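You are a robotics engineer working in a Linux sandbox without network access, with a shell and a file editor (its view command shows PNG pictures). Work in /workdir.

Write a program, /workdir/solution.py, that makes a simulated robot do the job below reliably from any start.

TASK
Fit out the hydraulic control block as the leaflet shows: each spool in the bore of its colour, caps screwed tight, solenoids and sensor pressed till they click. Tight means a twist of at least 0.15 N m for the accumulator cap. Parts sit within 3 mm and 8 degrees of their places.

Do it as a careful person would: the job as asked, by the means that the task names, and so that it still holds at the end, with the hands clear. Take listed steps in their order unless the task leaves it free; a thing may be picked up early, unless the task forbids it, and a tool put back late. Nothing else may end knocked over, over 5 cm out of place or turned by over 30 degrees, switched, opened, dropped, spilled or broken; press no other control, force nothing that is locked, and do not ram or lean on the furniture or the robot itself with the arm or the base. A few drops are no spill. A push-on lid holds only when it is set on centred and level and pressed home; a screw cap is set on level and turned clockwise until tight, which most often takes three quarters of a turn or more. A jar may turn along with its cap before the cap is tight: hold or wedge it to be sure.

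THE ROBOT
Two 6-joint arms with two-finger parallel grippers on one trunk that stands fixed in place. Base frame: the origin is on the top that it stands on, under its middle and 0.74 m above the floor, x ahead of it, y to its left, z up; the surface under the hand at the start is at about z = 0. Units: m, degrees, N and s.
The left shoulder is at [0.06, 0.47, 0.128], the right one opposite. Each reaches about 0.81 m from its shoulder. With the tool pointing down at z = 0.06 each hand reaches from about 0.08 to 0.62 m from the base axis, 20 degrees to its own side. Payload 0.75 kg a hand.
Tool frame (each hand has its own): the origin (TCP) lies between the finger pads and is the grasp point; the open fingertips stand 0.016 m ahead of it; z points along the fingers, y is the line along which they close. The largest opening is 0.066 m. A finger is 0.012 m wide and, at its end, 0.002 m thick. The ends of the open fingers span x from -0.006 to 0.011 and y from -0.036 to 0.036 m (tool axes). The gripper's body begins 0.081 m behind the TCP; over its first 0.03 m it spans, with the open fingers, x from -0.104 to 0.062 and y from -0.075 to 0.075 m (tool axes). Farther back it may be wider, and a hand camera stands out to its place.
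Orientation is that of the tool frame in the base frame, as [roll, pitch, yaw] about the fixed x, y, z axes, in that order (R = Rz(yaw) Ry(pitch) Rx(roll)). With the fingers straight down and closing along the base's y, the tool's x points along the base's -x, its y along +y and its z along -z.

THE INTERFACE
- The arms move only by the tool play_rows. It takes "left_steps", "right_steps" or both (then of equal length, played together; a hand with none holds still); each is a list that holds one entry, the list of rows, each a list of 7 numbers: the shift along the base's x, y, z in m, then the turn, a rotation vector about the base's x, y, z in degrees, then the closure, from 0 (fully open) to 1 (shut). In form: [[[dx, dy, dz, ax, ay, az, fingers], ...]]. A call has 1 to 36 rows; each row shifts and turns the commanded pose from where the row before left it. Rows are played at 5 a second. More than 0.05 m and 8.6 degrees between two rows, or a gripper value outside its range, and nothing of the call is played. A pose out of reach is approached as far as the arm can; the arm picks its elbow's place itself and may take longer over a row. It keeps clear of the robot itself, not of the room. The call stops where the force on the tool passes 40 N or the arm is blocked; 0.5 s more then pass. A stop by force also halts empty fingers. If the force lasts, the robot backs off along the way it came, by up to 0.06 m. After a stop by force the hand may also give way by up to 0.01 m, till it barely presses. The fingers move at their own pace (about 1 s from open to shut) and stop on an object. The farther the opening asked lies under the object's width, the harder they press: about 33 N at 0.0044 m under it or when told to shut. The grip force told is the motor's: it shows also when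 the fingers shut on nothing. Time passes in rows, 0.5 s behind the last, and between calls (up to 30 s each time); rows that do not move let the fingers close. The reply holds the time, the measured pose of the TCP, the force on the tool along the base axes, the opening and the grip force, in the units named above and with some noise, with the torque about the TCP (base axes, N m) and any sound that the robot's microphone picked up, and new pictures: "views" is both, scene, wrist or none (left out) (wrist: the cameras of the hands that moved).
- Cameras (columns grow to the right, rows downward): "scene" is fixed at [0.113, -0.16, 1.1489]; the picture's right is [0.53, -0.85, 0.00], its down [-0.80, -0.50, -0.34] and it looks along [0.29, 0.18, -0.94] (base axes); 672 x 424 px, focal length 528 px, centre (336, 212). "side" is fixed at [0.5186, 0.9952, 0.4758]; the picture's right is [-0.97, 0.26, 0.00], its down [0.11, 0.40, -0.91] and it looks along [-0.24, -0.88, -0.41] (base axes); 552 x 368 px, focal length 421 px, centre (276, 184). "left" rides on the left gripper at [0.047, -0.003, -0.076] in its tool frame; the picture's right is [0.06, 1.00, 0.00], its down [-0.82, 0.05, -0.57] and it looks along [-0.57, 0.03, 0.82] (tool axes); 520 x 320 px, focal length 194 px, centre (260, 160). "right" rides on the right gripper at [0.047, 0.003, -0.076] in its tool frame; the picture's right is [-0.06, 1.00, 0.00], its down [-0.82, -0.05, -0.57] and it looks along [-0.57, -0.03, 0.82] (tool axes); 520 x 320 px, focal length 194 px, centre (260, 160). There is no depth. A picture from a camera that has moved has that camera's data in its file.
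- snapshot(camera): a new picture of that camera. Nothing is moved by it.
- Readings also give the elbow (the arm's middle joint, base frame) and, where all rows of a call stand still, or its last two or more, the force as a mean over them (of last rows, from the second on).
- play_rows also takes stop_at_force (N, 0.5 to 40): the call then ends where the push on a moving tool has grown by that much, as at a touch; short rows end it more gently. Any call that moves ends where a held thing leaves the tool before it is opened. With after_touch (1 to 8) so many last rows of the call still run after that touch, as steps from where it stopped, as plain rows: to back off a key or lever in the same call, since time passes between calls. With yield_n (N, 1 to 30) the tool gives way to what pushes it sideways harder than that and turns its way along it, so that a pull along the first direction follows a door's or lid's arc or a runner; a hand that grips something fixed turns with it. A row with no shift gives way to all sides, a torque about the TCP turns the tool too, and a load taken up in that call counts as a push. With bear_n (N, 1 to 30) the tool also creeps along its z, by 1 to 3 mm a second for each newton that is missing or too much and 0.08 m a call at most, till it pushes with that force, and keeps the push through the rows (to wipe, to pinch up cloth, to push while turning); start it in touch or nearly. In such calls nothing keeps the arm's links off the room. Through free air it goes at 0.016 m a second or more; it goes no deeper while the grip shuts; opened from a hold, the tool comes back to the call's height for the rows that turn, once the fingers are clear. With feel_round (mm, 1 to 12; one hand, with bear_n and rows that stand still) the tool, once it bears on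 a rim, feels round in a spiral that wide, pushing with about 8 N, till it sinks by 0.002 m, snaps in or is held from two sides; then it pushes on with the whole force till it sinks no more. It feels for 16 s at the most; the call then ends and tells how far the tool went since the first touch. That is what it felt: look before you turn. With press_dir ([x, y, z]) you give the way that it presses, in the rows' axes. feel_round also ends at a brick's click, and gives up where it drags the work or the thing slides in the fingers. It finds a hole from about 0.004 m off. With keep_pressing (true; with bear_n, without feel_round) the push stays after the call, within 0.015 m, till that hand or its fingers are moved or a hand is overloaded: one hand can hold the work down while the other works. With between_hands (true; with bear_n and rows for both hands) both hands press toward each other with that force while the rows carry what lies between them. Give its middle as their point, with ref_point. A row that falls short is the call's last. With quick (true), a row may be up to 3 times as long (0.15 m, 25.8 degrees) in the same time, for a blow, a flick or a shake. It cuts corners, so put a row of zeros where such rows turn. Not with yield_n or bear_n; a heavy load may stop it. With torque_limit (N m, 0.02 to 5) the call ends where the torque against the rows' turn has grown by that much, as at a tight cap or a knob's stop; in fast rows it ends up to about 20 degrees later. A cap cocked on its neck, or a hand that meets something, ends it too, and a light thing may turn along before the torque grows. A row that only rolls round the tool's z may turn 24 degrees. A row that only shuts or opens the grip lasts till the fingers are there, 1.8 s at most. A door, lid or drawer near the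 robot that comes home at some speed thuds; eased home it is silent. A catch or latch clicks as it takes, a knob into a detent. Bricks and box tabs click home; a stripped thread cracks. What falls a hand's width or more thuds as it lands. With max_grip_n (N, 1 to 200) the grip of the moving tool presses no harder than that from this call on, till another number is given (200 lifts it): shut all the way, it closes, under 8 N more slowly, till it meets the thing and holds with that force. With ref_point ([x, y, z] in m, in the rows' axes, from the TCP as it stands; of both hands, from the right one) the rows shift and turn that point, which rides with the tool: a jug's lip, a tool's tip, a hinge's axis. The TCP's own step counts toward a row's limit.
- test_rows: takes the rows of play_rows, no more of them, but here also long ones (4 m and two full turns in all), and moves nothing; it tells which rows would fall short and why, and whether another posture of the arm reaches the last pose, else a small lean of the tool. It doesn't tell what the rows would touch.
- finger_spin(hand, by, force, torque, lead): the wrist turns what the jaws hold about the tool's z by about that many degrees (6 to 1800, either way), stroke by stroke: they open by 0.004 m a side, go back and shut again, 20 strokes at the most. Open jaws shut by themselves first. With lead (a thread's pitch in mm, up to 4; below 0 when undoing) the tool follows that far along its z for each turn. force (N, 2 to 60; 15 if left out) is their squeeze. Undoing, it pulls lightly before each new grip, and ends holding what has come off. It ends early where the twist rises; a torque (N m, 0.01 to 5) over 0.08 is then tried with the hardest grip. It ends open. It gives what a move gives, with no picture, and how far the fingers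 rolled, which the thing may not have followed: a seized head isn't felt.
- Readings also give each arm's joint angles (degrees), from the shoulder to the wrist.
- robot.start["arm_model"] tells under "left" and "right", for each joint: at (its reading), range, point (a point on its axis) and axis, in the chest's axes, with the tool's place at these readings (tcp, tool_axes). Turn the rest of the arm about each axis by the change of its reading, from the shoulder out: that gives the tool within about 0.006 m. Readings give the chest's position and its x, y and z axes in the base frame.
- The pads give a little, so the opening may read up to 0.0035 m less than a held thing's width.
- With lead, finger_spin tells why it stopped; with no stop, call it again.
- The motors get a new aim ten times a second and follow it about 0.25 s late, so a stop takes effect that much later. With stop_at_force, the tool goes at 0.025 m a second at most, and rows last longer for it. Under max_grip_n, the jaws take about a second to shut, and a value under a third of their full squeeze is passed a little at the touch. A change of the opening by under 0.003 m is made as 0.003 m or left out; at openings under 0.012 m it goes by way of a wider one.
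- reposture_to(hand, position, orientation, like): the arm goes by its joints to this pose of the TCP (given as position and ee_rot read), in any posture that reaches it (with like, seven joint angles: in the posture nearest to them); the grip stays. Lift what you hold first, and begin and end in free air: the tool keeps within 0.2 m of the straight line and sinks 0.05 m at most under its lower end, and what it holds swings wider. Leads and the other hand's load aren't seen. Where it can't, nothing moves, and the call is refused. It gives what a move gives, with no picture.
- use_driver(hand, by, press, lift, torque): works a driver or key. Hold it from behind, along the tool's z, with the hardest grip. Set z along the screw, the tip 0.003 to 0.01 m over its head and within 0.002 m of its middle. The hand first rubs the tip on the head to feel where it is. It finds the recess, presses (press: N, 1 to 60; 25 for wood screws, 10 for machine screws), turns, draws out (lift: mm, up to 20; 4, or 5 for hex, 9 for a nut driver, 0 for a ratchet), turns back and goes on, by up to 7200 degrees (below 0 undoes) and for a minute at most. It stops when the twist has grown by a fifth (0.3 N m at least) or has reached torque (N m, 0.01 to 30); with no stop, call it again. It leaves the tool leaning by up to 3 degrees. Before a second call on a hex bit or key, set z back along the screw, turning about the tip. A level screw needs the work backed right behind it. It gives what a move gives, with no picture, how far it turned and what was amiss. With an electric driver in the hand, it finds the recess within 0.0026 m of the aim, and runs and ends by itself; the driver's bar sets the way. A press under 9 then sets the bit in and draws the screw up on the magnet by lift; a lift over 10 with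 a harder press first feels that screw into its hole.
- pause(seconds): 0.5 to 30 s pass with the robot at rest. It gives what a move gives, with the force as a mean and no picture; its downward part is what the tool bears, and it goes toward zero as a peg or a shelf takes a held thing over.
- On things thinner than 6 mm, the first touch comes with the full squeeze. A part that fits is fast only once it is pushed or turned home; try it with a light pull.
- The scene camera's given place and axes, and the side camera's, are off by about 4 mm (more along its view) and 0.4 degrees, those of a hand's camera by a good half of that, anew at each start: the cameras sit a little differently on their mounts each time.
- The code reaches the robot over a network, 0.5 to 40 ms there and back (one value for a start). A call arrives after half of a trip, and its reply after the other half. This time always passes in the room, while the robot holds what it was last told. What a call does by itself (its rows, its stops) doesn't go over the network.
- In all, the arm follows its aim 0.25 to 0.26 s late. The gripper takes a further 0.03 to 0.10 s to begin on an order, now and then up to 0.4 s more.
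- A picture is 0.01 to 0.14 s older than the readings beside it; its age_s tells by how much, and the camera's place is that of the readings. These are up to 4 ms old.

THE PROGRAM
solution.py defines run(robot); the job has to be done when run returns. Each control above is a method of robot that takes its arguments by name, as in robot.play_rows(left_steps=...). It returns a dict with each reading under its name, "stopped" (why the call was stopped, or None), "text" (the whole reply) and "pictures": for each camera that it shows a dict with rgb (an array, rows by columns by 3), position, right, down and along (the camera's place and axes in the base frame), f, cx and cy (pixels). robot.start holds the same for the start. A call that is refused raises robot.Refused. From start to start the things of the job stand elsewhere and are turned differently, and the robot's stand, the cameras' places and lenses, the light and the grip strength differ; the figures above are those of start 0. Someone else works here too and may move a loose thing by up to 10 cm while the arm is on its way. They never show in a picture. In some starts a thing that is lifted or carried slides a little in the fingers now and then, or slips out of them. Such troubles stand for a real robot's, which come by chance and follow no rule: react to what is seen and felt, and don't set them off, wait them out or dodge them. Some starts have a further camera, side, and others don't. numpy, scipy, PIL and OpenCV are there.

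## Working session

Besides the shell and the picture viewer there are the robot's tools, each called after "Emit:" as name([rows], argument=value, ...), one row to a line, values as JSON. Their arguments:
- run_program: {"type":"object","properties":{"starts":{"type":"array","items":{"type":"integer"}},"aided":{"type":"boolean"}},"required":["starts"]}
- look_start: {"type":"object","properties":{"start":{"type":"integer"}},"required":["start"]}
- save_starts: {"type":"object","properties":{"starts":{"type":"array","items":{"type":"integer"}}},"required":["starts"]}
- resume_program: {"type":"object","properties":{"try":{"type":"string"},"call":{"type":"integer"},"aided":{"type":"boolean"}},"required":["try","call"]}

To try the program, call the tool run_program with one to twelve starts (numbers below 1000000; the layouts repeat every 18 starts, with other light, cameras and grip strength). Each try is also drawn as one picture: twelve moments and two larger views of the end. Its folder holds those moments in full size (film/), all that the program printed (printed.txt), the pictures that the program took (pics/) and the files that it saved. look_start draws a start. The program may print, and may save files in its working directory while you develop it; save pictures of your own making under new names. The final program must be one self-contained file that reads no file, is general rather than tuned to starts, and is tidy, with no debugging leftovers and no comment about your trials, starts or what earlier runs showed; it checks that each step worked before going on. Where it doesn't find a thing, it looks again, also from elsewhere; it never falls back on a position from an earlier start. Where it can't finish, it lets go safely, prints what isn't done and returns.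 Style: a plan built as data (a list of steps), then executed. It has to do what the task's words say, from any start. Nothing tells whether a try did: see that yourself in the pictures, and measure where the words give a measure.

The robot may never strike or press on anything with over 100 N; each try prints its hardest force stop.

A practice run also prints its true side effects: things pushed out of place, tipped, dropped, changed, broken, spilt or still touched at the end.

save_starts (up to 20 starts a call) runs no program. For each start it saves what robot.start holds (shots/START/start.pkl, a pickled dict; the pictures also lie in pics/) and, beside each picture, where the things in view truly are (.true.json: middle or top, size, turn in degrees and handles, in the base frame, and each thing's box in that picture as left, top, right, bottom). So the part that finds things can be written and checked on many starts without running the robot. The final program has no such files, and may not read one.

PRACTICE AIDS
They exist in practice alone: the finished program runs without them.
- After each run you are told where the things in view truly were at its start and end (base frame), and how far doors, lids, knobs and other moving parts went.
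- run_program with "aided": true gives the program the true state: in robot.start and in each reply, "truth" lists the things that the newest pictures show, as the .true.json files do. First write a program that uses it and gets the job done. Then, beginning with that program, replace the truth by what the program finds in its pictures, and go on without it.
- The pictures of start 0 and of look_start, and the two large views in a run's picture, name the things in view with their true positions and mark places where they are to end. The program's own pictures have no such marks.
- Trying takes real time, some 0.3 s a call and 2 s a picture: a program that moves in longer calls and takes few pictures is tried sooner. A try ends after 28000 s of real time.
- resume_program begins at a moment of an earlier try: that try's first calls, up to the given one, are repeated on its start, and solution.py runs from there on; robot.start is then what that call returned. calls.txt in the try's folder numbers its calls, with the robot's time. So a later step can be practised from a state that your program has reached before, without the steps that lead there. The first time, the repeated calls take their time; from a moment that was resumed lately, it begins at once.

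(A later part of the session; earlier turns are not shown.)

```bash
cd /workdir; cat src/k_job.py
```

```text
# ---------------------------------------------------------------- the job

ACCUMULATORS = ("left accumulator", "right accumulator")
# The leaflet's steps: what is done, with which part, at which bore.
PLAN = [
    *(("put in", "accumulator spring", bore) for bore in ACCUMULATORS),
    *(("put in", "piston", bore) for bore in ACCUMULATORS),
    *((action, "cap", bore) for bore in ACCUMULATORS for action in ("put in", "screw tight")),
    *(("put in", "valve spring", bore) for bore in COLOURS),
    *(("put in", f"{bore} spool", bore) for bore in COLOURS),
    *((action, "solenoid", bore) for bore in COLOURS for action in ("put in", "press home")),
    *((action, "strainer", "strainer") for action in ("put in", "push down")),
    *((action, "sensor", "sensor") for action in ("put in", "press home"))]
CHAMFER = 1.5 * MM
# How far round a place a close and a wide look reach.
CLOSE, WIDE = 0.035, 0.13
# Where a bore is felt for, along the fingers and across them. The load is measured anew for each return to the middle.
SEARCH = np.array([(0, 0), (0, 0), (-1.5, 0), (1.5, 0), (0, 1.5), (0, -1.5),
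                   (0, 0), (-2, 1.2), (2, -1.2), (-2, -1.2), (2, 1.2), (-4, 0), (4, 0)]) * MM
# The twist that a tight cap has to bear: the 0.15 N m asked for, the wrist's own friction and a reserve.
TIGHT = 0.21
# The most twist that a cap shows while it runs free.
RUNNING = 0.14
STROKE = 265 * DEG
MOST_MISHAPS = 8


class Job:
    """Carries out the steps of a plan.

    For the step in hand, `tried` holds the stances that a part was taken in, `released` whether it was let go in its
    bore, and `lost` where it was last known to be if it has gone astray."""

    def __init__(self, robot, plan):
        self.cell, self.steps = Cell(robot, self.sought), list(plan)
        self.tried, self.lost, self.released = [], None, False
        self.actions = {"put in": self.put_in, "screw tight": self.screw_tight, "press home": self.press_home,
                        "push down": self.push_down}

    def needed(self, kind):
        return sum(step[:2] == ("put in", kind.name) for step in self.steps)

    def sought(self):
        return [kind for kind in KINDS.values() if self.needed(kind)]

    def candidates(self, kind):
        """The likeliest loose parts of a kind, no more than the plan still needs."""
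        parts = [part for part in self.cell.loose if part.kind == kind and self.cell.believes(part)]
        return sorted(parts, key=self.cell.loose.get, reverse=True)[:self.needed(kind)]

    def planner(self, kind, bore, least=ROOM):
        return Planner(self.cell.arms, kind, self.cell.mouth(bore), self.cell.solids, self.tried, least)

    def choose(self, kind, bore):
        """The way to go on with a part of this kind, or with one in its way, that has just been seen from close by."""
        seen, searches = [], 0
        for _ in range(12):
            planner, parts = self.planner(kind, bore), self.candidates(kind)
            unseen = [part for part in parts if part not in seen]
            move = (planner.plan([part for part in parts if ground_under(part.centre)])
                    or planner.plan([part for part in parts if part in seen]) or planner.plan(unseen))
            if move is None and unseen:
                seen += self.find_again(self.cell.nearest_arm(unseen[0].centre), unseen[0])
                continue
            move = move or self.clearing(parts, bore) or self.planner(kind, bore, BRUSHING).plan(parts)
            P('  plan', move and (move.take.arm.hand, move.part.kind.name, (move.part.centre * 1e3).round(), lean_of(move.take.held), round(move.cost, 1), move.rest and move.rest.centre))  # dev
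            if move is None:
                searches += 1
                if searches > 2:
                    break
                self.search(kind, searches * 10 * DEG)
                seen = []
            elif move.part in seen:
                return move
            else:
                seen += self.find_again(move.take.arm, move.part)
        raise Trouble(f"no {kind.name} was found that a hand can take")

    def clearing(self, parts, bore):
        """The move that takes away the nearest thing that can be moved from beside one of these parts, or None."""
        others = [other for kind in KINDS.values() for other in self.candidates(kind)]
        pairs = [(np.linalg.norm(part.centre - other.centre), other)
                 for part, other in product(parts, others) if other is not part]
        for distance, other in sorted(pairs, key=lambda pair: pair[0]):
            planner = self.planner(other.kind, bore)
            move = distance < 0.07 and planner.by_rest(other, planner.options(other))
            if move:
                return move
        return None

    def search(self, kind, swing):
        """Surveys the bench anew, and then looks closely at the things that can't be what they seem."""
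        cell = self.cell
        cell.survey(swing)
        if not self.candidates(kind):
            self.search_top(kind)
        known = [part for other in KINDS.values() for part in self.candidates(other)]
        for part in sorted(set(cell.loose) - set(known), key=cell.loose.get, reverse=True)[:8]:
            if not self.candidates(kind):
                cell.inspect(cell.nearest_arm(part.centre), part.centre, CLOSE, 2, kind)

    def search_top(self, kind):
        middle = on_block(self.cell.block, UP * BLOCK_TOP)
        self.cell.inspect(self.cell.nearest_arm(middle), middle, 0.11, 4, kind)

    def look_for(self, lost):
        """Searches the block, the bench round the place where a part was lost and then all the bench, till it shows."""
        cell, kind, spot = self.cell, lost.kind, lost.centre * [1, 1, 0]
        searches = (lambda: block_solids(cell.block)[0].distance(spot) < 0.06 and self.search_top(kind),
                    lambda: cell.inspect(cell.nearest_arm(spot), spot + UP * 0.01, WIDE, 5, kind),
                    lambda: cell.survey(0))
        for search in searches:
            if len(self.candidates(kind)) < self.needed(kind):
                search()

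    def find_again(self, arm, part):
        """The parts that show where one was. If none of its kind does, all round there is searched."""
        cell = self.cell
        seen = cell.inspect(arm, part.centre, CLOSE, 2, part.kind)
        cell.loose.pop(part, None)
        if any(other.kind == part.kind and cell.believes(other) for other in seen):
            return seen
        return [other for other in cell.inspect(arm, part.centre, WIDE, 5, part.kind) if part.meets(other)]

    def pick(self, part, take):
        """Takes a loose part. Tells whether it was where it had been seen and is now in the hand."""
        cell, arm = self.cell, take.arm
        self.tried.append(take)
        arm.grip(take.gap)
        cell.travel(arm, take.posture(APPROACH))
        view = cell.labelled(arm.look(), ground_under(part.centre))
        if not still_there(part, view):
            P('  NOT THERE')  # dev
            return False
        exact = polish(part, cell.close_ups + [view], cell.ledges)
        goal = take.position + (exact.centre - part.centre) * [1, 1, 0.5], take.axes
        arm.glide(take.over(APPROACH), goal)
        P('  grip: polish', (exact.centre - part.centre) * 1e3, 'miss', (arm.pose[0] - goal[0]) * 1e3)  # dev
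        miss = (arm.pose[0] - goal[0]) * UP
        if 1.5 * MM < abs(miss[2]) < 6 * MM:
            arm.glide(arm.pose, (goal[0] - miss * 0.6, goal[1]))
            P('   miss', (arm.pose[0] - goal[0]) * 1e3)  # dev
        held = exact.seen_from(*arm.pose)
        if arm.pose[0][2] - goal[0][2] < 3 * MM:
            arm.grip(0)
        if arm.holds(take.held):
            del cell.loose[part]
            axis = take.held.axis if take.held.endwise else held.axis * np.sign(held.axis @ take.held.axis) * [1, 0, 1]
            arm.load = Part(part.kind, held.centre * [1, 0, 1], unit(axis))
        else:
            P('  NO HOLD', arm.gap)  # dev
            arm.grip(take.gap)
        arm.glide(goal, take.over(APPROACH))
        return arm.load is not None

    def seen_load(self, arm):
        """The load as the hand camera shows it."""
        if not arm.holds(arm.load):
            raise Trouble(f"the {arm.load.kind.name} has left the hand")
        if arm.load.endwise:
            return arm.load
        seen = measure_held(arm.load, arm.look(), arm.calibration.camera(np.zeros(3), np.eye(3)))
        P('  held', arm.load.centre * 1e3, lean_of(arm.load), '->', seen.centre * 1e3, lean_of(seen), truth_in_hand(arm, seen))  # dev
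        return seen

    def line_up(self, arm, find_stance, doubted=False):
        """Carries the load over the place that `find_stance` has for it. Returns the stance there, or None.

        A load that may have slid in the fingers is first measured over the plain bench, where its edges show best."""
        if doubted:
            P('  doubted')  # dev
            self.cell.park(arm)
            arm.load = self.seen_load(arm)
        stance = find_stance(arm.load)
        if stance is not None:
            self.cell.travel(arm, stance.posture(APPROACH))
            slide = np.linalg.norm(self.seen_load(arm).rims() - arm.load.rims(), axis=1).max()
            if slide > 2.5 * MM and not doubted:
                return self.line_up(arm, find_stance, True)
        return stance

    def set_down(self, arm, planned=None):
        """Lays the load on the bench, at the given place if that can be done."""
        cell, kind = self.cell, arm.load.kind
        axes = [UP] * (not kind.lies) + [heading(a) for a in np.arange(0, 360, 30) * DEG]
        spots = resting_places(kind, cell.arms, cell.solids(), arm.pose[0] * [1, 1, 0])[:12]
        rests = [Part.resting(kind, *spot[:2], axis) for axis in axes for spot in spots]
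        for rest in filter(None, [planned, *rests]):
            stance = self.line_up(arm, lambda held: best_stance(arm, held, rest, cell.solids()))
            if stance is not None:
                arm.glide(stance.over(APPROACH), stance.over(-MM))
                arm.grip(stance.gap)
                arm.load, cell.loose[rest] = None, 1.0
                arm.glide(stance.over(-MM), stance.over(APPROACH))
                return
        raise Trouble(f"there is no place to lay the {kind.name} down")

    def fetch(self, kind, bore):
        """Takes a part, by way of a resting place where it must. Returns the arm that has it."""
        for _ in range(8):
            move = self.choose(kind, bore)
            if self.pick(move.part, move.take):
                if move.rest is None:
                    return move.take.arm
                self.set_down(move.take.arm, move.rest)
        raise Trouble(f"no {kind.name} could be taken")

    def enter(self, stance, mouth, offset):
        """Lowers the foot of the load into a bore, aiming so far beside its middle. Tells whether it went in."""
        arm, foot, depth = stance.arm, stance.held.point(0), entry_depth(stance.held)
        q = arm.calibration.joints(stance.position + offset + UP * (depth - CHAMFER), stance.axes)
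        arm.follow([arm.swung(q, foot, mouth[2] + 12 * MM)[0]])
        arm.centre(foot, mouth + offset - UP * CHAMFER)
        for goal in (5 * MM, depth) if depth > 7.5 * MM else (depth,):
            for push in (0, 2 * MM, 4 * MM):
                arm.swing(foot, mouth[2] - goal - push)
                P('   down %.1f' % (goal * 1e3), (arm.place(foot) - mouth) * 1e3)  # dev
                if arm.place(foot)[2] < mouth[2] - goal + 1.8 * MM:
                    break
            else:
                return depth < 2 * CHAMFER
        return True

    def let_go(self, stance):
        """Opens the hand on an entered part. One that should sink is felt for, and stays held if it has stuck."""
        arm, kind = stance.arm, stance.held.kind
        arm.grip(stance.gap)
        if kind.seat is None:
            arm.grip(0)
            if arm.holds(stance.held):
                raise Trouble(f"the {kind.name} has stuck in the mouth of its bore")
            P('  after', arm.gap) if arm.gap > 0.001 else 0  # dev
            arm.grip(stance.gap)
        arm.load, self.released = None, True

    def put_in(self, kind, bore):
        """Takes a part and feels for its bore. A squat one gets few tries, as they turn it over in the fingers."""
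        cell, mouth = self.cell, self.cell.mouth(bore)
        arm = self.fetch(kind, bore)
        for number, (forth, aside) in enumerate(SEARCH if kind.length > 2 * kind.radius else SEARCH[:2]):
            doubted = number > 0 and not (forth or aside)
            stance = self.line_up(arm, lambda held: entry_stance(arm, held, mouth, cell.solids()), doubted)
            if stance is None:
                break
            across = unit(stance.axes[:, 1] * [1, 1, 0])
            cell.link.heard = ""
            P('  enter', forth * 1e3, aside * 1e3)  # dev
            if self.enter(stance, mouth, forth * np.cross(across, UP) + aside * across):
                self.let_go(stance)
            arm.glide(arm.pose, stance.over(APPROACH))
            if arm.load is None:
                cell.fit(kind, bore)
                clear = clear_round(mouth, cell.labelled(arm.look(), BLOCK_TOP))
                P('  truth', clear, truth_near(arm, mouth))  # dev
                if clear or self.in_bore(kind, bore):
                    return
                break
        raise Trouble(f"the {kind.name} didn't go into its bore")

    def in_bore(self, kind, bore, missed=False):
        """Looks from several sides for a part that should be in its bore, and tells whether it is.

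        One that lies astray counts as loose. One that doesn't show is lost if the fingers have missed it, too."""
        cell, mouth = self.cell, self.cell.mouth(bore)
        cell.fitted.pop(bore, None)
        found = cell.inspect(cell.nearest_arm(mouth), mouth + UP * 0.01, CLOSE, 2, kind)
        inside, self.released = not found and not missed, False
        for part in found if kind.seat else ():
            offset = part.point(0) - mouth
            if part.axis[2] > np.cos(9 * DEG) and np.hypot(*offset[:2]) < 2.5 * MM and offset[2] < -MM:
                del cell.loose[part]
                inside = True
        if inside:
            cell.fit(kind, bore)
        else:
            self.lost = Part.entered(kind, mouth, 0)
        return inside

    def reach_fitted(self, bore, holds):
        """The best stance that has the part in a bore in one of these ways."""
        cell, part = self.cell, self.cell.fitted[bore]
        stance = cheapest(best_stance(arm, held, part, cell.solids(part)) for arm in cell.arms for held in holds)
        if stance is None:
            raise Trouble(f"no hand gets at the {part.kind.name}")
        return stance

    def twists(self, arm):
        """The twists that a held cap shows while the wrist turns on in small steps, till it has twice borne enough."""
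        start, twists = arm.joints, []
        while len(twists) < 8 and np.sum(np.array(twists) > TIGHT) < 2:
            arm.follow([arm.rolled(start, (len(twists) + 1) * 3 * DEG - STROKE / 2)])
            twists.append(arm.twist)
        P('    twist', np.array(twists))  # dev
        return np.array(twists)

    def screw_tight(self, kind, bore):
        """Turns a cap in long strokes of the wrist till it resists, and tries with a new grip whether it is tight."""
        stance = self.reach_fitted(bore, [Part(kind, (PAD[2] + kind.seat + 5 * MM - kind.length / 2) * UP, -UP)])
        arm, resists = stance.arm, False
        low, raised, high = (arm.rolled(stance.posture(height), -STROKE / 2) for height in (0, 6 * MM, APPROACH))
        arm.grip(stance.gap)
        self.cell.travel(arm, high)
        for _ in range(12):
            arm.glide(arm.pose, arm.calibration.tool(low))
            arm.grip(0)
            P('  stroke', (arm.pose[0] - stance.position) * 1e3, arm.gap)  # dev
            if not arm.holds(stance.held):
                raise Missing("the cap isn't where the fingers shut")
            if resists:
                twists = self.twists(arm)
                if np.sum(twists > TIGHT) >= 2:
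                    arm.grip(stance.gap)
                    arm.glide(arm.pose, (stance.over(APPROACH)[0], arm.pose[1]))
                    P('  truth', truth_near(arm, self.cell.mouth(bore)))  # dev
                    return
                resists = twists.max() > RUNNING
            else:
                stroke = arm.leading(ramp(arm.joints, arm.rolled(arm.joints, STROKE / 2), 7.9 * DEG))[:-2]
                resists = not arm.play(arm.rows(stroke), torque_limit=0.17) or arm.twist > TIGHT
                P('    rolled to %.0f' % (arm.joints[5] * arm.kinematics.signs[5] / DEG), (arm.pose[0] - stance.position) * 1e3, arm.gap, arm.twist)  # dev
            arm.grip(stance.gap)
            arm.follow(ramp(arm.joints, raised, 7.5 * DEG))
        raise Trouble("the cap doesn't get tight")

    def press(self, kind, bore, forces, done):
        """Presses ever harder on a part with the shut fingertips, till `done` says so of its height over its seat."""
        top = self.cell.fitted[bore].point(kind.length)
        stance = self.reach_fitted(bore, [in_hand(replace(kind, grip=kind.length), lean) for lean in LEANS[:7]])
        arm, tip = stance.arm, PAD - [np.clip(30 * stance.axes[2, 0], -4.5, 4.5) * MM, 0, 0]
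        self.cell.travel(arm, arm.swung(stance.posture(0), tip, top[2] + APPROACH)[0])
        arm.grip(0)
        arm.swing(tip, top[2] + 15 * MM)
        arm.centre(tip, top)
        touch = arm.swung(arm.joints, tip, top[2])[0]
        for force in forces:
            arm.press(touch, tip, force)
            height = arm.place(tip)[2] - top[2]
            P('  press', force, arm.hand, lean_of(stance.held), (arm.place(tip) - top) * 1e3, arm.read('ft_force'))  # dev
            if done(height) or height < -5 * MM:
                break
        arm.glide(arm.pose, stance.over(APPROACH))
        if not done(height) and height < -5 * MM:
            raise Missing(f"the {kind.name} isn't under the fingertips")
        if not done(height):
            raise Trouble(f"the {kind.name} didn't go home")

    def press_home(self, kind, bore):
        self.press(kind, bore, (10, 15, 20, 26, 33), lambda height: "snap" in self.cell.link.heard)

    def push_down(self, kind, bore):
        self.press(kind, bore, (8, 12, 16), lambda height: abs(height) < 2.5 * MM)

    def free_hands(self):
        """Lifts the hands clear and lays down what they hold."""
        for arm in sorted(self.cell.arms, key=lambda arm: arm.load is None):
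            if arm.load and not arm.holds(arm.load):
                self.lost, arm.load = arm.load.moved(*arm.pose), None
                P('  lost at', self.lost.centre * 1e3)  # dev
            if arm.load is None and arm.closure == 1:
                arm.grip(min(arm.gap + 10 * MM, OPENING))
            if arm.command is None or arm.pose[0][2] < 0.14:
                arm.back_off(UP * APPROACH)
            if arm.load:
                self.set_down(arm)

    def recover(self, trouble):
        """After a mishap: frees the hands, sees whether the step's part is in its bore, and looks for what is lost."""
        self.free_hands()
        action, name, bore = self.steps[0]
        if action == "put in":
            if self.released and self.in_bore(KINDS[name], bore):
                del self.steps[0]
        elif not self.in_bore(KINDS[name], bore, isinstance(trouble, Missing)):
            self.steps.insert(0, ("put in", name, bore))
        if self.lost:
            self.look_for(self.lost)
            self.lost = None

    def work(self):
        """Carries out the steps in their order, each until it has worked."""
        mishaps, fewest = 0, len(self.steps)
        while self.steps:
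            try:
                checkpoint(self)  # dev
                (action, name, bore), self.released = self.steps[0], False
                self.actions[action](KINDS[name], bore)
                del self.steps[0]
            except Trouble as trouble:
                mishaps = self.overcome(trouble, mishaps)
            if len(self.steps) < fewest:
                mishaps, fewest, self.tried = 0, len(self.steps), []

    def overcome(self, trouble, mishaps):
        """Recovers from a trouble, and from any that the recovery meets. Returns the count of the step's mishaps."""
        while mishaps < MOST_MISHAPS:
            P('TROUBLE', trouble)  # dev
            print(f"Trying again, because {trouble}.")
            mishaps += 1
            try:
                self.recover(trouble)
                return mishaps
            except Trouble as further:
                trouble = further
        raise trouble

    def persist(self, task):
        """Does a task, and begins it anew with free hands after a trouble."""
        for _ in range(2):
            try:
                return task()
            except Trouble as trouble:
                print(f"Trying again, because {trouble}.")
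                self.free_hands()
        return task()

    def park(self):
        for arm in self.cell.arms:
            self.cell.park(arm)

    def start(self):
        self.persist(self.cell.prepare)
        self.work()

    def finish(self):
        """Lays down whatever an unfinished step has left in a hand, and takes the hands clear."""
        if self.steps:
            self.persist(self.free_hands)
        self.persist(self.park)


def run(robot):
    job = Job(robot, PLAN)
    for stage in (job.start, job.finish):
        try:
            stage()
        except Exception as trouble:
            print(f"Stopped, because {trouble}.")
    for action, name, bore in job.steps:
        print(f"Not done: {action}, {name}, {bore} bore.")
    if not job.steps:
        print("The block is fitted out.")
```

```bash
cd /workdir; cat src/h_find.py
```

```text
# ---------------------------------------------------------------- finding parts

# How much each label speaks for a surface of a colour.
MATCH = {
    "red": dict(red=1, orange=0.3, grey=0.2, rough=0.2, black=0.3),
    "orange": dict(orange=1, red=0.3, gold=0.3, grey=0.3, rough=0.4, black=0.6, bench=-0.6),
    "gold": dict(gold=1, orange=0.5, white=0.3, grey=0.3, rough=0.2, black=0.3),
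    "green": dict(green=1, teal=0.2, grey=0.2, rough=0.2, black=0.3),
    "teal": dict(teal=1, green=0.2, grey=0.2, rough=0.2, black=0.3),
    "blue": dict(blue=1, grey=0.2, rough=0.2, black=0.3),
    "wire": dict(white=0, grey=0.4, rough=1, black=0.7, bench=-0.4),
    "steel": dict(white=0.3, grey=0.8, rough=0.8, black=0.9, bench=-0.2),
    "bright": dict(white=1, grey=0.8, rough=0.4),
    "mesh": dict(white=0.3, grey=0.7, rough=1, black=1, bench=-0.5),
    "white": dict(white=1, grey=0.9, rough=-0.2, black=-0.6),
    "grey": dict(white=0, grey=1, rough=0.5, black=0.9),
    "pale": dict(white=0.75, grey=1, rough=0.5, black=0.9),
    "black": dict(grey=0.6, rough=0.5, black=1, bench=-0.8),
    "glare": dict.fromkeys(LABELS[WHITE:], 0.8)}
MATCH = {colour: np.float32([row.get(label, {"hidden": 0, "bench": -1}.get(label, -0.3)) for label in LABELS])
         for colour, row in MATCH.items()}


def hide_furniture(view, tall, trays, fitted=()):
    """Leaves labels only where loose parts can show; the trays count as bench."""
    labels, on_tray = view.labels, covered(view, [replace(tray, half=tray.half + 2 * MM) for tray in trays])
    labels[on_tray & (labels == WHITE)] = HIDDEN
    labels[on_tray & (labels == TRAY)] = BENCH
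    labels[labels == TRAY] = GREY
    labels[covered(view, [replace(solid, half=solid.half + MM) for solid in tall])] = HIDDEN
    for part in fitted:
        hide_part(view, part)
    return view


def hide_all_but_top(view, block, fitted):
    """Leaves labels only for what lies on the block.

    That shows by its edges, as the top is smooth but for its bores and rings."""
    for part in fitted:
        hide_part(view, part)
    rows, columns = view.labels.shape
    spots = view.on_plane(np.stack(np.meshgrid(np.arange(columns), np.arange(rows)), -1), BLOCK_TOP)
    local = (spots - [*block[:2], 0]) @ rot_z(block[2])
    top = (np.abs(local[..., :2]) < BLOCK_HALF - 2.5 * MM).all(-1) & (view.labels != HIDDEN)
    plain = top & (clearance(~view.free) > 4)
    for name, (*_, mouth) in LAYOUT.items():
        radius = np.linalg.norm(local - BORES[name], axis=-1)
        plain &= (radius > mouth * MM + 0.5 * MM) & ((np.abs(radius - RING_RADIUS) > 2.5 * MM) | (name not in COLOURS))
    plain = clearance(~plain) > 2.5
    image = cv2.GaussianBlur(np.log(view.rgb.astype(np.float32) + 25), (0, 0), 0.8)
    slope = np.hypot(*np.gradient(image, axis=(0, 1))).max(-1)
    edges = plain & (slope > max(0.035, 4.5 * np.median(np.r_[slope[plain], 0])))
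    edges &= cv2.blur(edges.astype(np.float32), (7, 7)) > 0.2
    reach = 20 * MM * view.f / np.maximum((spots - view.position) @ view.axes[:, 2], 0.05)
    thing = clearance(clearance(edges) > reach) > reach
    thing = top & (clearance(clearance(~thing) > reach / 6) <= reach / 6)
    view.labels = np.where(thing, np.where(view.labels < WHITE, GREY, view.labels), plain * BENCH).astype(np.uint8)
    return view


class Template:
    """Points of a part and of a rim around it, with what the labels of some views count for there."""

    def __init__(self, part, views, fineness=11):
        self.part, self.probes, kind = part, [], part.kind
        step = np.sqrt(2 * kind.radius * kind.length) / fineness
        count = int((np.hypot(kind.length / 2, kind.radius) + 5 * MM) / step)
        square = plane_grid(*[np.arange(-count, count + 1) * step] * 2, 0).reshape(-1, 3) @ rot_z(0.5)
        sides = np.array([MATCH[section[2]] for section in kind.sections])
        ends = sides if kind.ends is None else np.array([MATCH[kind.ends]] * len(sides))
        if abs(part.axis[2]) < 0.5:
            sides, ends = np.maximum(sides, ends), sides
        around = -np.maximum(np.maximum(sides, ends).max(0), 0) ** 2
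        shares = np.array([min(1, 0.2 / np.linalg.norm(part.centre - view.position)) ** 2 for view in views])
        for view, share in zip(views, shares / shares.sum()):
            sight = part.centre - view.position
            rays = sight + square @ frame_about(unit(sight)).T
            far, section, on_end = part.cast(view.position, rays)
            inner, outer = (part.cast(view.position, rays, swell)[0] for swell in (1 * MM, 4 * MM))
            face, rim = np.isfinite(far), np.isfinite(outer) & ~np.isfinite(inner)
            points = np.vstack([rays[face] * far[face, None],
                                rays[rim] * (outer[rim, None] + 4 * MM / np.linalg.norm(sight))])
            worth = np.vstack([np.where(on_end[face, None], ends[section[face]], sides[section[face]]),
                               np.tile(around * 0.7 * face.sum() / max(rim.sum(), 1), (rim.sum(), 1))])
            self.probes.append((view, points - sight, worth, face.sum(), share * (step / MM) ** 2))
        self.area = sum(faces * weight for *_, faces, weight in self.probes)

    def scores(self, shifts, turns=None):
        """For each shift, with its turn about the middle: the area that fits, and the area that isn't hidden."""
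        fitting, showing = 0.0, 0.0
        for view, points, worth, faces, weight in self.probes:
            points = points if turns is None else points @ turns.transpose(0, 2, 1)
            pixels = view.project(points + (self.part.centre + shifts)[:, None])
            labels = sample(view.labels, pixels, cv2.INTER_NEAREST, cv2.BORDER_CONSTANT)
            fitting += weight * worth[np.arange(len(worth)), labels].sum(1)
            showing += weight * (labels[:, :faces] != HIDDEN).sum(1)
        return fitting, showing

    def score(self):
        fitting, showing = self.scores(np.zeros((1, 3)))
        return fitting[0], fitting[0] / (showing[0] + 0.1 * self.area)

    def worth(self, shifts, turns):
        return 60 * self.scores(shifts, turns)[0] / self.area


def still_there(part, view):
    """Whether a view shows the part at its place. Its ends may glare in any colour."""
    looks = (replace(part, kind=replace(part.kind, ends=ends)) for ends in (None, "glare"))
    return any(Template(look, [view]).score()[1] > 0.2 for look in looks)


def clear_round(mouth, view):
    """Whether a view of the block's top shows nothing lying round a bore."""
    spots = plane_grid(*(np.arange(-0.03, 0.03, MM) + middle for middle in mouth[:2]), BLOCK_TOP)
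    return (sample(view.labels, view.project(spots), cv2.INTER_NEAREST, cv2.BORDER_CONSTANT) > BENCH).sum() < 100


def refine(part, model, views, doubt, shift, turn):
    """The pose near the part's own at which its model fits the views best. `doubt` prices unlikely centres and axes."""
    rng = np.random.default_rng(0)
    spread = np.diag(np.array([shift, shift, shift, turn, turn, turn]) ** 2)
    for number in range(9):
        if number % 3 == 0:
            template, mean = model(part, views), np.zeros(6)
        tries = rng.multivariate_normal(mean, spread, 160, method="eigh")
        turns = Rotation.from_rotvec(np.cross(template.part.axis, tries[:, 3:])).as_matrix()
        price = doubt(template.part.centre + tries[:, :3], turns @ template.part.axis)
        value = template.worth(tries[:, :3], turns) - price
        best = tries[np.argsort(-value)[:24]]
        spread = 0.7 * (best - mean).T @ (best - mean) / len(best) + 0.2 * spread
        mean = best.mean(0)
        part = Part(part.kind, template.part.centre + mean[:3],
                    from_rotvec(np.cross(template.part.axis, mean[3:])) @ template.part.axis)
    return part


def surprise(miss, usual):
    """The price of a miss, which grows only slowly once it is far more than usual."""
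    return 1.5 * np.log1p((miss / usual) ** 2)


def beside(part, ledge):
    """How far beside a ledge the middle of a part is, as a share of the part's own reach."""
    return ledge.distance(part.centre * [1, 1, 0]) / np.hypot(part.kind.length / 2, part.kind.radius)


def resting_doubt(part, ledges):
    """Parts touch the ground and stand or lie flat, unless a ledge bears them or they are partly in a bore."""
    ground, tops = ground_under(part.centre), [2 * ledge.half[2] for ledge in ledges if beside(part, ledge) < 1]
    low, high = (-0.7 * part.kind.length, 0) if ground else (0, max(tops, default=0))

    def doubt(centres, axes):
        gap, rise = centres[:, 2] - part.depth(axes[:, 2]) - ground, np.arcsin(np.clip(np.abs(axes[:, 2]), 0, 1))
        slant = np.minimum(rise, np.pi / 2 - rise)
        if ground or tops:
            return surprise(gap, 2 * MM) + 0.5 * surprise(slant, 4 * DEG) + ((gap - gap.clip(low, high)) / MM) ** 2
        return (gap / (1.5 * MM)) ** 2 + (slant / (3 * DEG)) ** 2

    return doubt


def best_views(views, point, most=5):
    """The nearest views that show a point, from unlike directions."""
    star = point + np.vstack([np.zeros(3), np.eye(3), -np.eye(3)]) * 8 * MM
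    shown = {view: (sample(view.labels, view.project(star), cv2.INTER_NEAREST, cv2.BORDER_CONSTANT) != HIDDEN).mean()
             for view in views}
    chosen, usable = [], [view for view in views if shown[view] > 0.4]
    for view in sorted(usable, key=lambda view: np.linalg.norm(view.position - point) / shown[view]):
        if all(unit(view.position - point) @ unit(other.position - point) < np.cos(10 * DEG) for other in chosen):
            chosen.append(view)
    return chosen[:most]


def sightings(views, low, high, ground):
    """The points just over the ground where the views agree that a small thing is, with the labels that show there."""
    points = plane_grid(*(np.arange(a - 0.05, b + 0.05, 2 * MM) for a, b in zip(low, high)), ground + 10 * MM)
    votes = cv2.GaussianBlur(label_votes(views, points), (0, 0), 1.5)
    share = votes[..., WHITE:].sum(-1) / (votes.sum(-1) + 0.1)
    fullness = cv2.GaussianBlur(share, (0, 0), 2)
    no_bench = cv2.morphologyEx(np.uint8(votes[..., BENCH] < 0.4 * votes.sum(-1)), cv2.MORPH_OPEN, np.ones((35, 35)))
    peaks = (share > 0.45) & (fullness == cv2.dilate(fullness, np.ones((9, 9)))) & ((no_bench == 0) | (ground > 0))
    peaks &= ((points[..., :2] > low) & (points[..., :2] < high)).all(-1)
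    return list(zip(points[peaks], cv2.blur(votes, (7, 7))[peaks]))


def guesses(kind, point, views, ledges):
    """The best fits of a kind near a point, standing and lying."""
    span = np.linspace(-1, 1, 9) * max(9 * MM, 0.35 * kind.length)
    shifts = plane_grid(span, span, 0).reshape(-1, 3)

    def placed(axis):
        part = Part.resting(kind, *point[:2], axis, ground_under(point))
        fitting, showing = Template(part, views, 7).scores(shifts)
        best = fitting.argmax()
        return fitting[best], fitting[best] / (showing[best] + 1), replace(part, centre=part.centre + shifts[best])

    fits = [max(map(placed, axes), key=lambda fit: fit[0]) for axes in kind.resting_axes]
    return [refine(part, Template, views, resting_doubt(part, ledges), 2 * MM, 8 * DEG)
            for fitting, share, part in fits if share > 0.15 and fitting > 0.75 * max(fit[0] for fit in fits)]


def likelihood(part):
    """Parts that can stand mostly stand upright."""
    return 1.15 if part.axis[2] > 0.95 and not part.kind.lies else 1.0


def hide_part(view, part):
    view.labels[covered(view, [replace(solid, half=solid.half + MM) for solid in part.solids()])] = HIDDEN


def find_parts(views, low, high, ground, ledges, kinds):
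    """The loose parts between two corners of the bench or of the block's top, each with the share of it that fits.

    Rival fits at one place are weighed by their colours and by their edges."""
    views = [replace(view, labels=view.labels.copy()) for view in views]
    weights = {}
    for point, votes in sightings(views, low, high, ground):
        near = best_views(views, point)
        for kind in kinds if near else ():
            match = np.max([MATCH[colour] for colour in kind.colours], 0)
            if match[WHITE:] @ votes[WHITE:] > 0.4 * votes[WHITE:].sum():
                for part in guesses(kind, point, near, ledges):
                    weights[Template(part, near)] = likelihood(part) * edge_fit(part, near, 2 * MM)[0]
    found = []
    while weights:
        scores = {template: template.score() for template in weights}
        best = max(weights, key=lambda template: weights[template] * scores[template][0] * max(scores[template][1], 0))
        del weights[best]
        if scores[best][1] > 0.25:
            part = which_way(best.part, best_views(views, best.part.centre), ledges)
            found.append((part, scores[best][1]))
            for view in views:
                hide_part(view, part)
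            weights = {template: weight for template, weight in weights.items() if not part.meets(template.part)}
    return found


def edge_points(part, eye):
    """Points on the edges of a part that show from a place, with the edges' directions there."""
    points, tangents, frame = [], [], frame_about(part.axis)
    sight = (eye - part.centre) @ frame
    for low, high, radius in zip(part.kind.steps, part.kind.steps[1:], part.kind.radii):
        ring = np.array([heading(a) for a in np.arange(0, 2 * np.pi, 1.2 * MM / radius)])
        for height in (low, high):
            points.append(radius * ring + height * UP)
            tangents.append(np.cross(UP, ring))
        grazing = np.arccos(min(radius / np.hypot(*sight[:2]), 1))
        for side in (-1, 1) if grazing else ():
            heights = np.arange(low + 0.6 * MM, high, 1.2 * MM)[:, None]
            points.append(radius * heading(np.arctan2(sight[1], sight[0]) + side * grazing) + heights * UP)
            tangents.append(np.tile(UP, (len(heights), 1)))
    points, tangents = part.centre + np.vstack(points) @ frame.T, np.vstack(tangents) @ frame.T
    shows = part.cast(eye, points - eye, -0.1 * MM)[0] > 0.995
    return points[shows], tangents[shows]


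class Edges:
    """The edges of a part in some views, with how sharply the pictures change across them nearby."""
    OFFSETS = np.arange(-14, 14.01, 0.25)

    def __init__(self, part, views):
        self.part, self.probes = part, []
        for view in views:
            points, tangents = edge_points(part, view.position)
            pixels = view.project(points)
            along = view.project(points + MM * tangents) - pixels
            along /= np.linalg.norm(along, axis=1, keepdims=True) + 1e-9
            normals = along[:, ::-1] * [1, -1]
            lines = pixels[:, None] + self.OFFSETS[:, None] * normals[:, None]
            image = cv2.GaussianBlur(np.log(view.rgb.astype(np.float32) + 25), (0, 0), 0.6)
            change = sum(sample(image, lines + side * along[:, None] + step * normals[:, None]) * step
                         for side in (-1, 0, 1) for step in (-0.6, 0.6))
            sharp = np.linalg.norm(change, axis=-1).astype(np.float32)
            sharp = (sharp / (cv2.dilate(sharp, np.ones((1, 17))) + 0.15)) ** 2
            self.probes.append((view, points - part.centre, pixels, normals, np.where(view.sees(lines), sharp, 0.3)))

    def worth(self, shifts, turns):
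        """For each shift, with its turn about the middle, how well the edges fit, up to 100."""
        total = 0.0
        for view, points, pixels, normals, sharp in self.probes:
            moved = view.project(points @ turns.transpose(0, 2, 1) + (self.part.centre + shifts)[:, None])
            columns = (((moved - pixels) * normals).sum(-1) - self.OFFSETS[0]) / 0.25
            rows = np.broadcast_to(np.arange(len(points)), columns.shape)
            total += sample(sharp, np.stack([columns, rows], -1)).mean(1)
        return 100 * total / len(self.probes)


def edge_fit(part, views, across=0.0, heights=(0.0,)):
    """How well a part's edges fit at best, within so far across and at these heights over its place, and that place."""
    span = np.linspace(-across, across, 2 * int(across / MM) + 1)
    shifts = np.vstack([plane_grid(span, span, height).reshape(-1, 3) for height in heights])
    fit = Edges(part, views).worth(shifts, np.tile(np.eye(3), (len(shifts), 1, 1)))
    return fit.max(), replace(part, centre=part.centre + shifts[fit.argmax()])


def settle(part, views):
    """The pose that the edges show of a part on the block, however it lies near its place, and how well they fit."""
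    starts = (Part.resting(part.kind, *part.centre[:2], axis, BLOCK_TOP)
              for axes in part.kind.resting_axes for axis in axes)
    heights, doubt = np.array([0, -3, -7]) * MM, resting_doubt(part, [])
    fits = sorted((edge_fit(start, views, 8 * MM, heights) for start in starts), key=lambda fit: -fit[0])
    fits = [edge_fit(refine(start, Edges, views, doubt, MM, turn), views)
            for _, start in fits[:3] for turn in (3 * DEG, 12 * DEG)]
    return max(fits, key=lambda fit: fit[0] - doubt(fit[1].centre[None], fit[1].axis[None])[0])[::-1]


def polish(part, views, ledges):
    """The pose of a resting part made exact by its edges."""
    resting = resting_doubt(part, ledges)

    def doubt(centres, axes):
        return (resting(centres, axes) + (np.linalg.norm(centres - part.centre, axis=1) / (1.5 * MM)) ** 2
                + (np.linalg.norm(axes - part.axis, axis=1) / (5 * DEG)) ** 2)

    return refine(part, Edges, views, doubt, MM, 2.5 * DEG)


def which_way(part, views, ledges):
    """The part as it is, turned end for end or leaning on a ledge, whichever its colours and edges speak for."""
    ways = [part]
    if views and not part.kind.reversible:
        turned = replace(part, axis=-part.axis)
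        ways.append(refine(turned, Template, views, resting_doubt(part, ledges), 3 * MM, 4 * DEG))
    if views and part.axis[2] > 0.9 and any(0.3 < beside(part, ledge) < 1 for ledge in ledges):
        slants = (Part.resting(part.kind, *part.centre[:2], unit(UP + 0.45 * heading(angle)))
                  for angle in np.arange(0, 360, 30) * DEG)
        ways.append(max((edge_fit(slant, views, 4 * MM) for slant in slants), key=lambda fit: fit[0])[1])
    if len(ways) == 1:
        return part
    return max((polish(way, views, ledges) for way in ways),
               key=lambda way: Template(way, views).score()[1] * edge_fit(way, views)[0] * likelihood(way))


def measure_held(held, view, camera):
    """A held part's pose in the tool frame, where the camera has this place.

    The picture tells little of its distance, so that stays as it was unless the part has plainly slid."""
    view, sight = replace(view, position=camera[0], axes=camera[1]), unit((held.centre - camera[0]) * [1, 0, 1])
    ways = np.array([np.cross([0, 1, 0], sight), [0, 1, 0], sight])
    spans = (np.arange(-7, 7.1, 0.7) * MM, np.array([-0.5, 0, 0.5]) * MM, np.arange(-8, 8.1, 2) * MM,
             np.arange(-27, 28, 3) * DEG)
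    part = held
    for scale in (1, 0.3, 0.1):
        tries = np.stack(np.meshgrid(*spans), -1).reshape(-1, 4) * [scale, scale ** 0.5, scale, scale]
        shifts, turns = tries[:, :3] @ ways, Rotation.from_rotvec(tries[:, 3:] * [0, 1, 0]).as_matrix()
        centres, axes, fit = part.centre + shifts, turns @ part.axis, Edges(part, [view]).worth(shifts, turns)
        across, _, along = np.abs((centres - held.centre) @ ways.T).T
        doubt = ((centres[:, 1] / (0.6 * MM)) ** 2 + 2 * surprise(across, 1.5 * MM)
                 + (along / np.maximum(MM, 0.7 * across)) ** 2 + 2 * surprise(np.cross(held.axis, axes)[:, 1], 2 * DEG))
        best = np.argmax(fit - doubt)
        part = Part(held.kind, centres[best], axes[best])
    return part
```

```bash
cd /workdir; cat src/e_parts.py src/i_plan.py
```

```text
# ---------------------------------------------------------------- the parts

@dataclass(frozen=True)
class Kind:
    """A turned part. Its sections, from the foot that goes into the bore, are (length, radius, colour) in mm.

    `grip` is how far over the foot the fingertips take it and `entry` how deep they may put it in. One that stays in
    sight ends `seat` deep. `ends` is the colour in which its upper faces mirror the light, and one that `lies` is no
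    good at standing."""
    name: str
    grip: float
    entry: float
    sections: tuple
    seat: float = None
    ends: str = None
    lies: bool = False

    @cached_property
    def steps(self):
        """Where the sections begin and end, from the middle."""
        ends = np.cumsum([0] + [s[0] for s in self.sections]) * MM
        return ends - ends[-1] / 2

    @cached_property
    def radii(self):
        return np.array([s[1] for s in self.sections]) * MM

    @property
    def length(self):
        return 2 * self.steps[-1]

    @property
    def radius(self):
        return self.radii.max()

    @property
    def width(self):
        """The width between the fingertips."""
        return 2 * self.radii[np.searchsorted(self.steps, self.grip - self.length / 2) - 1]

    @property
    def colours(self):
        return [section[2] for section in self.sections] + [self.ends] * (self.ends is not None)

    @property
    def reversible(self):
        return self.sections == self.sections[::-1]

    @property
    def resting_axes(self):
        """The ways it can stand, and ways it can lie."""
        standing = [UP] + [-UP] * (not self.reversible)
        return standing, [heading(a) for a in np.arange(0, 180 * len(standing), 22.5) * DEG]


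KINDS = {kind.name: kind for kind in (
    Kind("accumulator spring", 13.5 * MM, 10 * MM, ((22, 10, "orange"),)),
    Kind("piston", 11 * MM, 9 * MM, ((6.5, 11.5, "steel"), (3, 11.5, "black"), (6.5, 11.5, "steel")), ends="bright"),
    Kind("cap", 11.5 * MM, 2 * MM, ((6, 11, "steel"), (13.3, 15, "grey"), (0.7, 14.3, "grey")),
         seat=6.5 * MM, ends="pale"),
    Kind("valve spring", 12.5 * MM, 10 * MM, ((20, 7, "wire"),)),
    *(Kind(f"{colour} spool", 18 * MM, 11 * MM, ((34, 7.5, colour),)) for colour in COLOURS),
    Kind("solenoid", 25 * MM, 7 * MM, ((9.5, 7.5, "steel"), (29, 14, "gold"), (5, 13.5, "black"), (9.5, 6, "black")),
         seat=8 * MM, lies=True),
    Kind("strainer", 22 * MM, 11 * MM, ((3, 9.5, "bright"), (20, 9.5, "mesh"), (13, 9.5, "white")), seat=22 * MM),
    Kind("sensor", 26 * MM, 13 * MM, ((14, 4.75, "gold"), (5, 9.5, "gold"), (15, 8.5, "teal"), (7, 6, "teal")),
         seat=14 * MM, lies=True))}


def frame_about(axis):
    """Some axes whose z is the given one; unless that is upright, their y is level."""
    y = unit(np.cross(UP, axis) if abs(axis[2]) < 0.99 else np.cross(axis, [1.0, 0, 0]))
    return np.stack([np.cross(y, axis), y, axis], 1)


@dataclass(eq=False)
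class Part:
    """A part at a place. Its axis points from its foot to its head."""
    kind: Kind
    centre: np.ndarray
    axis: np.ndarray

    @classmethod
    def resting(cls, kind, x, y, axis, ground=0.0):
        part = cls(kind, np.array([x, y, 0.0]), np.asarray(axis, float))
        part.centre[2] = ground + part.depth(part.axis[2])
        return part

    @classmethod
    def entered(cls, kind, mouth, depth):
        return cls(kind, mouth + UP * (kind.length / 2 - depth), UP)

    @property
    def endwise(self):
        """Whether a part that is given in the tool frame is held by its ends."""
        return abs(self.axis[1]) > 0.7

    @property
    def span(self):
        """The width between the fingertips of a part that is given in the tool frame."""
        return self.kind.length if self.endwise else self.kind.width

    def depth(self, rise):
        """How far the part reaches below its middle when its axis rises by this much."""
        rise = np.asarray(rise)[..., None]
        ends = np.maximum(-rise * self.kind.steps[:-1], -rise * self.kind.steps[1:])
        return (ends + self.kind.radii * np.sqrt(np.maximum(1 - rise ** 2, 0))).max(-1)

    def point(self, height):
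        """The point of the axis at a height over the foot."""
        return self.centre + (height - self.kind.length / 2) * self.axis

    def moved(self, position, axes):
        """The part in the base frame, if it is given in a frame with this pose."""
        return Part(self.kind, position + axes @ self.centre, axes @ self.axis)

    def seen_from(self, position, axes):
        return Part(self.kind, (self.centre - position) @ axes, self.axis @ axes)

    def solids(self):
        steps, axes = self.kind.steps, frame_about(self.axis)
        return [Solid(self.centre + self.axis * (a + b) / 2, axes, np.array([r, r, (b - a) / 2]), r)
                for a, b, r in zip(steps, steps[1:], self.kind.radii)]

    def meets(self, other):
        """Whether the other part's middle lies in this one, so that both can only be one and the same."""
        return min(solid.distance(other.centre) for solid in self.solids()) < 0.5 * other.kind.radius

    def rims(self):
        """Points round the ends of the sections."""
        ring = np.array([heading(a) for a in np.arange(0, 360, 45) * DEG])
        return np.vstack([(ring * solid.half[0] + end * solid.half * UP) @ solid.axes.T + solid.centre
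                          for solid in self.solids() for end in (-1, 1)])

    def cast(self, origin, rays, swell=0.0):
        """How many ray lengths away each ray meets the part (inf if it doesn't), on which section, and if on an end."""
        start = origin - self.centre
        z0, dz = start @ self.axis, rays @ self.axis + 1e-12
        a, b = (rays * rays).sum(-1) - dz * dz + 1e-12, rays @ start - z0 * dz
        steps, radii = self.kind.steps[:, None], self.kind.radii[:, None] + swell
        square = b * b - a * (start @ start - z0 * z0 - radii ** 2)
        root, low, high = np.sqrt(np.maximum(square, 0)), (steps[:-1] - swell - z0) / dz, (steps[1:] + swell - z0) / dz
        wall, end = (-b - root) / a, np.minimum(low, high)
        enter, leave = np.maximum(wall, end), np.minimum((-b + root) / a, np.maximum(low, high))
        enter = np.where((square > 0) & (enter < leave), enter, np.inf)
        section = enter.argmin(0)
        return enter.min(0), section, (end > wall)[section, np.arange(len(rays))]


# ---------------------------------------------------------------- ways to hold a part

LEANS = np.r_[0, np.outer([10, 20, 30, 38, 45, 52, 60, 75, 90, 110, 130, 145], [1, -1]).ravel()] * DEG
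RESTING_PRICE, RETRY_PRICE = 4, 3
APPROACH = 30 * MM
# The room that the hand asks for, and the room with which it makes do where it may only brush past furniture.
ROOM, BRUSHING = 0.5 * MM, -2.5 * MM


@dataclass
class Stance:
    """A tool pose that has a part, which sits in the hand as `held`, at some place."""
    arm: Arm
    held: Part
    position: np.ndarray
    axes: np.ndarray
    gap: float
    cost: float

    @property
    def outward(self):
        """The way out of the zone round the arm's foot, or no way if the stance isn't in there."""
        arm = self.arm
        as_read, _ = arm.kinematics.forward(arm.calibration.joints(self.position, self.axes))
        return (arm.radius(as_read) < FOOT_ZONE[0]) * unit((self.position - arm.kinematics.shoulder) * [1, 1, 0])

    def over(self, height):
        """The pose so far up the way out, which stays between the fingers."""
        way = UP + 0.6 * self.outward
        return self.position + height * unit(way - self.axes[:, 1] * (way @ self.axes[:, 1])), self.axes

    def posture(self, height):
        return self.arm.calibration.joints(*self.over(height))

    def admitted(self):
        """Whether the robot lets the hand come so near to the arm's foot."""
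        if not self.outward.any():
            return True
        tight = replace(self, position=self.position - 2 * MM * self.outward)
        return self.arm.admits([tight.posture(APPROACH * share) for share in (1, 0.5, 0, 0.5, 1)])

    def resembles(self, other):
        return np.linalg.norm(self.position - other.position) < 0.03 and np.linalg.norm(self.axes - other.axes) < 0.3


def cheapest(options):
    return min(filter(None, options), key=lambda option: option.cost, default=None)


def in_hand(kind, lean):
    """A part in the tool frame, taken so that the tool leans by this much when the part is upright.

    Fingers that come from its side reach beyond its axis, or they would squeeze it out."""
    axis = UP @ tool_axes(0, lean)
    beyond = min(4.5 * MM, 0.18 * kind.width) * axis[0] * np.cross([0, 1, 0], axis)
    return Part(kind, PAD + beyond + (kind.length / 2 - kind.grip) * axis, axis)


def free_length(held):
    """How far the foot of a held part stands out beyond the fingers."""
    return ((finger_points(held.kind.width, 1) - held.point(0)) @ held.axis).min()


def strain(q, axes):
    """The price of a posture: far out, near the wrist's dead point or twisted, the arm is soft and less exact."""
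    _, _, elbow, twist, bend, roll = q / DEG
    return ((max(60 - elbow, 0) / 18) ** 2 + (max(35 - bend, 0) / 15) ** 2 + (max(bend - 105, 0) / 15) ** 2
            + (twist / 60) ** 2 + (roll / 200) ** 2 + (axes[2, 1] / 0.2) ** 2 + 1 + axes[2, 2])


def best_stance(arm, held, part, solids, lift=0.0, least=ROOM):
    """The cheapest stance that has the part at its place with at least so much room, judged `lift` higher, or None."""
    options, frame, own = [], frame_about(part.axis), frame_about(held.axis)
    for turn in np.arange(0, 360, 10) * DEG:
        axes = frame @ rot_z(turn) @ own.T
        position = part.centre - axes @ held.centre
        if abs(axes[2, 1]) < 0.4 and axes[2, 2] < -0.45:
            q = arm.solve(position + UP * lift, axes, 0.11)
            if q is not None and arm.solve(position + UP * 0.04, axes, 0.11) is not None:
                options.append((strain(q, axes), q, position, axes))
    best = None
    for spare, price in ((13 * MM, 0), (8 * MM, 1.5)) if options else ():
        gap = held.span + spare
        shape = hand_shape(gap)
        for cost, q, position, axes in sorted(options, key=lambda option: option[0]):
            if best is not None and cost + price >= best.cost:
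                break
            room = arm.room(q, shape, solids, 6 * MM)
            cramped = 6 * (1 - room / (6 * MM)) ** 2 + 2 * max(-room, 0) / MM
            stance = Stance(arm, held, position, axes, gap, cost + price + cramped)
            if room > least and (best is None or stance.cost < best.cost) and stance.admitted():
                best = stance
    return best


def takes(arms, part, solids, leans=LEANS, least=ROOM):
    """The stances to take a part in: the best for each arm and lean that works."""
    ways = [part, replace(part, axis=-part.axis)] if part.kind.reversible else [part]
    options = (cheapest(best_stance(arm, in_hand(part.kind, lean), way, solids, least=least) for way in ways)
               for arm in arms for lean in leans)
    return list(filter(None, options))


def end_takes(arms, part, solids, least):
    """The stances that get a lying part out of a narrow place by its ends, taken deeply or by their upper halves."""
    options = []
    for arm, side, (reach, price) in product(arms, (-1.0, 1.0), ((3.5 * MM, 2), (-1.5 * MM, 5))):
        take = best_stance(arm, Part(part.kind, PAD - reach * UP, np.array([0, side, 0])), part, solids, least=least)
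        options += [replace(take, cost=take.cost + price)] if take else []
    return options


def entry_depth(held):
    """How deep a held part is put into its bore before the fingers let it go."""
    return min(free_length(held) - 1.5 * MM, held.kind.entry)


def entry_stance(arm, held, mouth, solids):
    """The best stance that has a held part entered into the bore with this mouth, or None.

    The hand camera judges the place of the foot best when it looks along the part."""
    depth = entry_depth(held)
    if depth < min(3.5 * MM, held.kind.entry):
        return None
    stance = best_stance(arm, held, Part.entered(held.kind, mouth, depth), solids, 4 * MM)
    shallow = max(min(8.5 * MM, held.kind.entry) - depth, 0) / (1.5 * MM)
    sideways = np.cross(held.axis, unit(held.centre - arm.calibration.mount[0]))[1]
    far = max(arm.radius(mouth) - 0.48, 0) / 0.08
    return stance and replace(stance, cost=stance.cost + shallow ** 2 + 3 * sideways ** 2 + far ** 2)


@dataclass
class Move:
    """Take a part in this stance and enter it, or else rest it on the bench first for another grip."""
    part: Part
    take: Stance
    cost: float
    rest: Part = None


def resting_places(kind, arms, solids, near):
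    """Places for a part on free patches of the bench, the roomiest and nearest first."""
    points = plane_grid(np.arange(0.06, 0.56, 0.02), np.arange(-0.5, 0.51, 0.02), 6 * MM).reshape(-1, 3)
    points = points[[min(arm.radius(point) for arm in arms) > FOOT_ZONE[0] + 0.04 for point in points]]
    room = np.min([solid.distance(points) for solid in solids], 0) - np.hypot(kind.radius, kind.length / 2 * kind.lies)
    order = np.argsort(np.linalg.norm(points - near, axis=1) - 5 * np.minimum(room, 0.045))
    spots = []
    for point in points[order[room[order] > 0.012]]:
        if all(np.linalg.norm(point - spot) > 0.035 for spot in spots):
            spots.append(point)
    return spots


class Planner:
    """Finds how a part gets into one bore, if it can be by other stances than those tried before."""

    def __init__(self, arms, kind, mouth, solids, tried, least):
        self.arms, self.kind, self.mouth, self.solids, self.tried = arms, kind, mouth, solids, tried
        self.least, self.entries = least, {}

    def options(self, part):
        solids = self.solids(part)
        options = takes(self.arms, part, solids, least=self.least) + end_takes(self.arms, part, solids, self.least)
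        return [replace(take, cost=take.cost + RETRY_PRICE * sum(map(take.resembles, self.tried))) for take in options]

    def entry_cost(self, take):
        key = take.arm.hand, take.held.axis.tobytes()
        if key not in self.entries:
            stance = entry_stance(take.arm, take.held, self.mouth, self.solids(None))
            self.entries[key] = np.inf if stance is None else stance.cost
        return self.entries[key]

    def direct(self, part, options):
        """The cheapest move that enters the part in the grip that it is taken in, or None."""
        moves = (Move(part, take, take.cost + self.entry_cost(take)) for take in options)
        return cheapest(move for move in moves if move.cost < np.inf)

    def by_rest(self, part, options):
        """The cheapest move that rests the part where it can be taken well for its bore, or None."""
        if not options:
            return None
        solids, best = self.solids(part), None
        lying = self.kind.lies or part.axis[2] < -0.7 or all(take.held.endwise for take in options)
        leans = np.array([-45, -38, -52] if lying else [0, 10, 20]) * DEG
        axes = [heading(a) for a in np.arange(0, 360, 30) * DEG] if lying else [UP]
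        options = sorted(options, key=lambda take: take.cost)
        for number, spot in enumerate(resting_places(self.kind, self.arms, solids, self.mouth * [0.8, 0.5, 0])[:60]):
            for rest in (Part.resting(self.kind, *spot[:2], axis) for axis in axes):
                onward = self.direct(rest, takes(self.arms, rest, solids, leans))
                for take in options if onward else ():
                    cost = take.cost + onward.cost + RESTING_PRICE
                    if best is not None and cost >= best.cost:
                        break
                    put = best_stance(take.arm, take.held, rest, solids)
                    best = cheapest([best, put and Move(part, take, cost + put.cost, rest)])
            if best is not None and best.cost < options[0].cost + RESTING_PRICE + 1 + 0.2 * number:
                break
        return best

    def plan(self, parts):
        """The cheapest move for any of these parts, or None."""
        options = {part: self.options(part) for part in parts}
        best = cheapest(self.direct(part, options[part]) for part in parts)
        for part in sorted((p for p in parts if options[p]), key=lambda p: cheapest(options[p]).cost):
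            if best is None or (best.rest is None and best.cost > cheapest(options[part]).cost + RESTING_PRICE + 2):
                best = cheapest([best, self.by_rest(part, options[part])])
        return best
```

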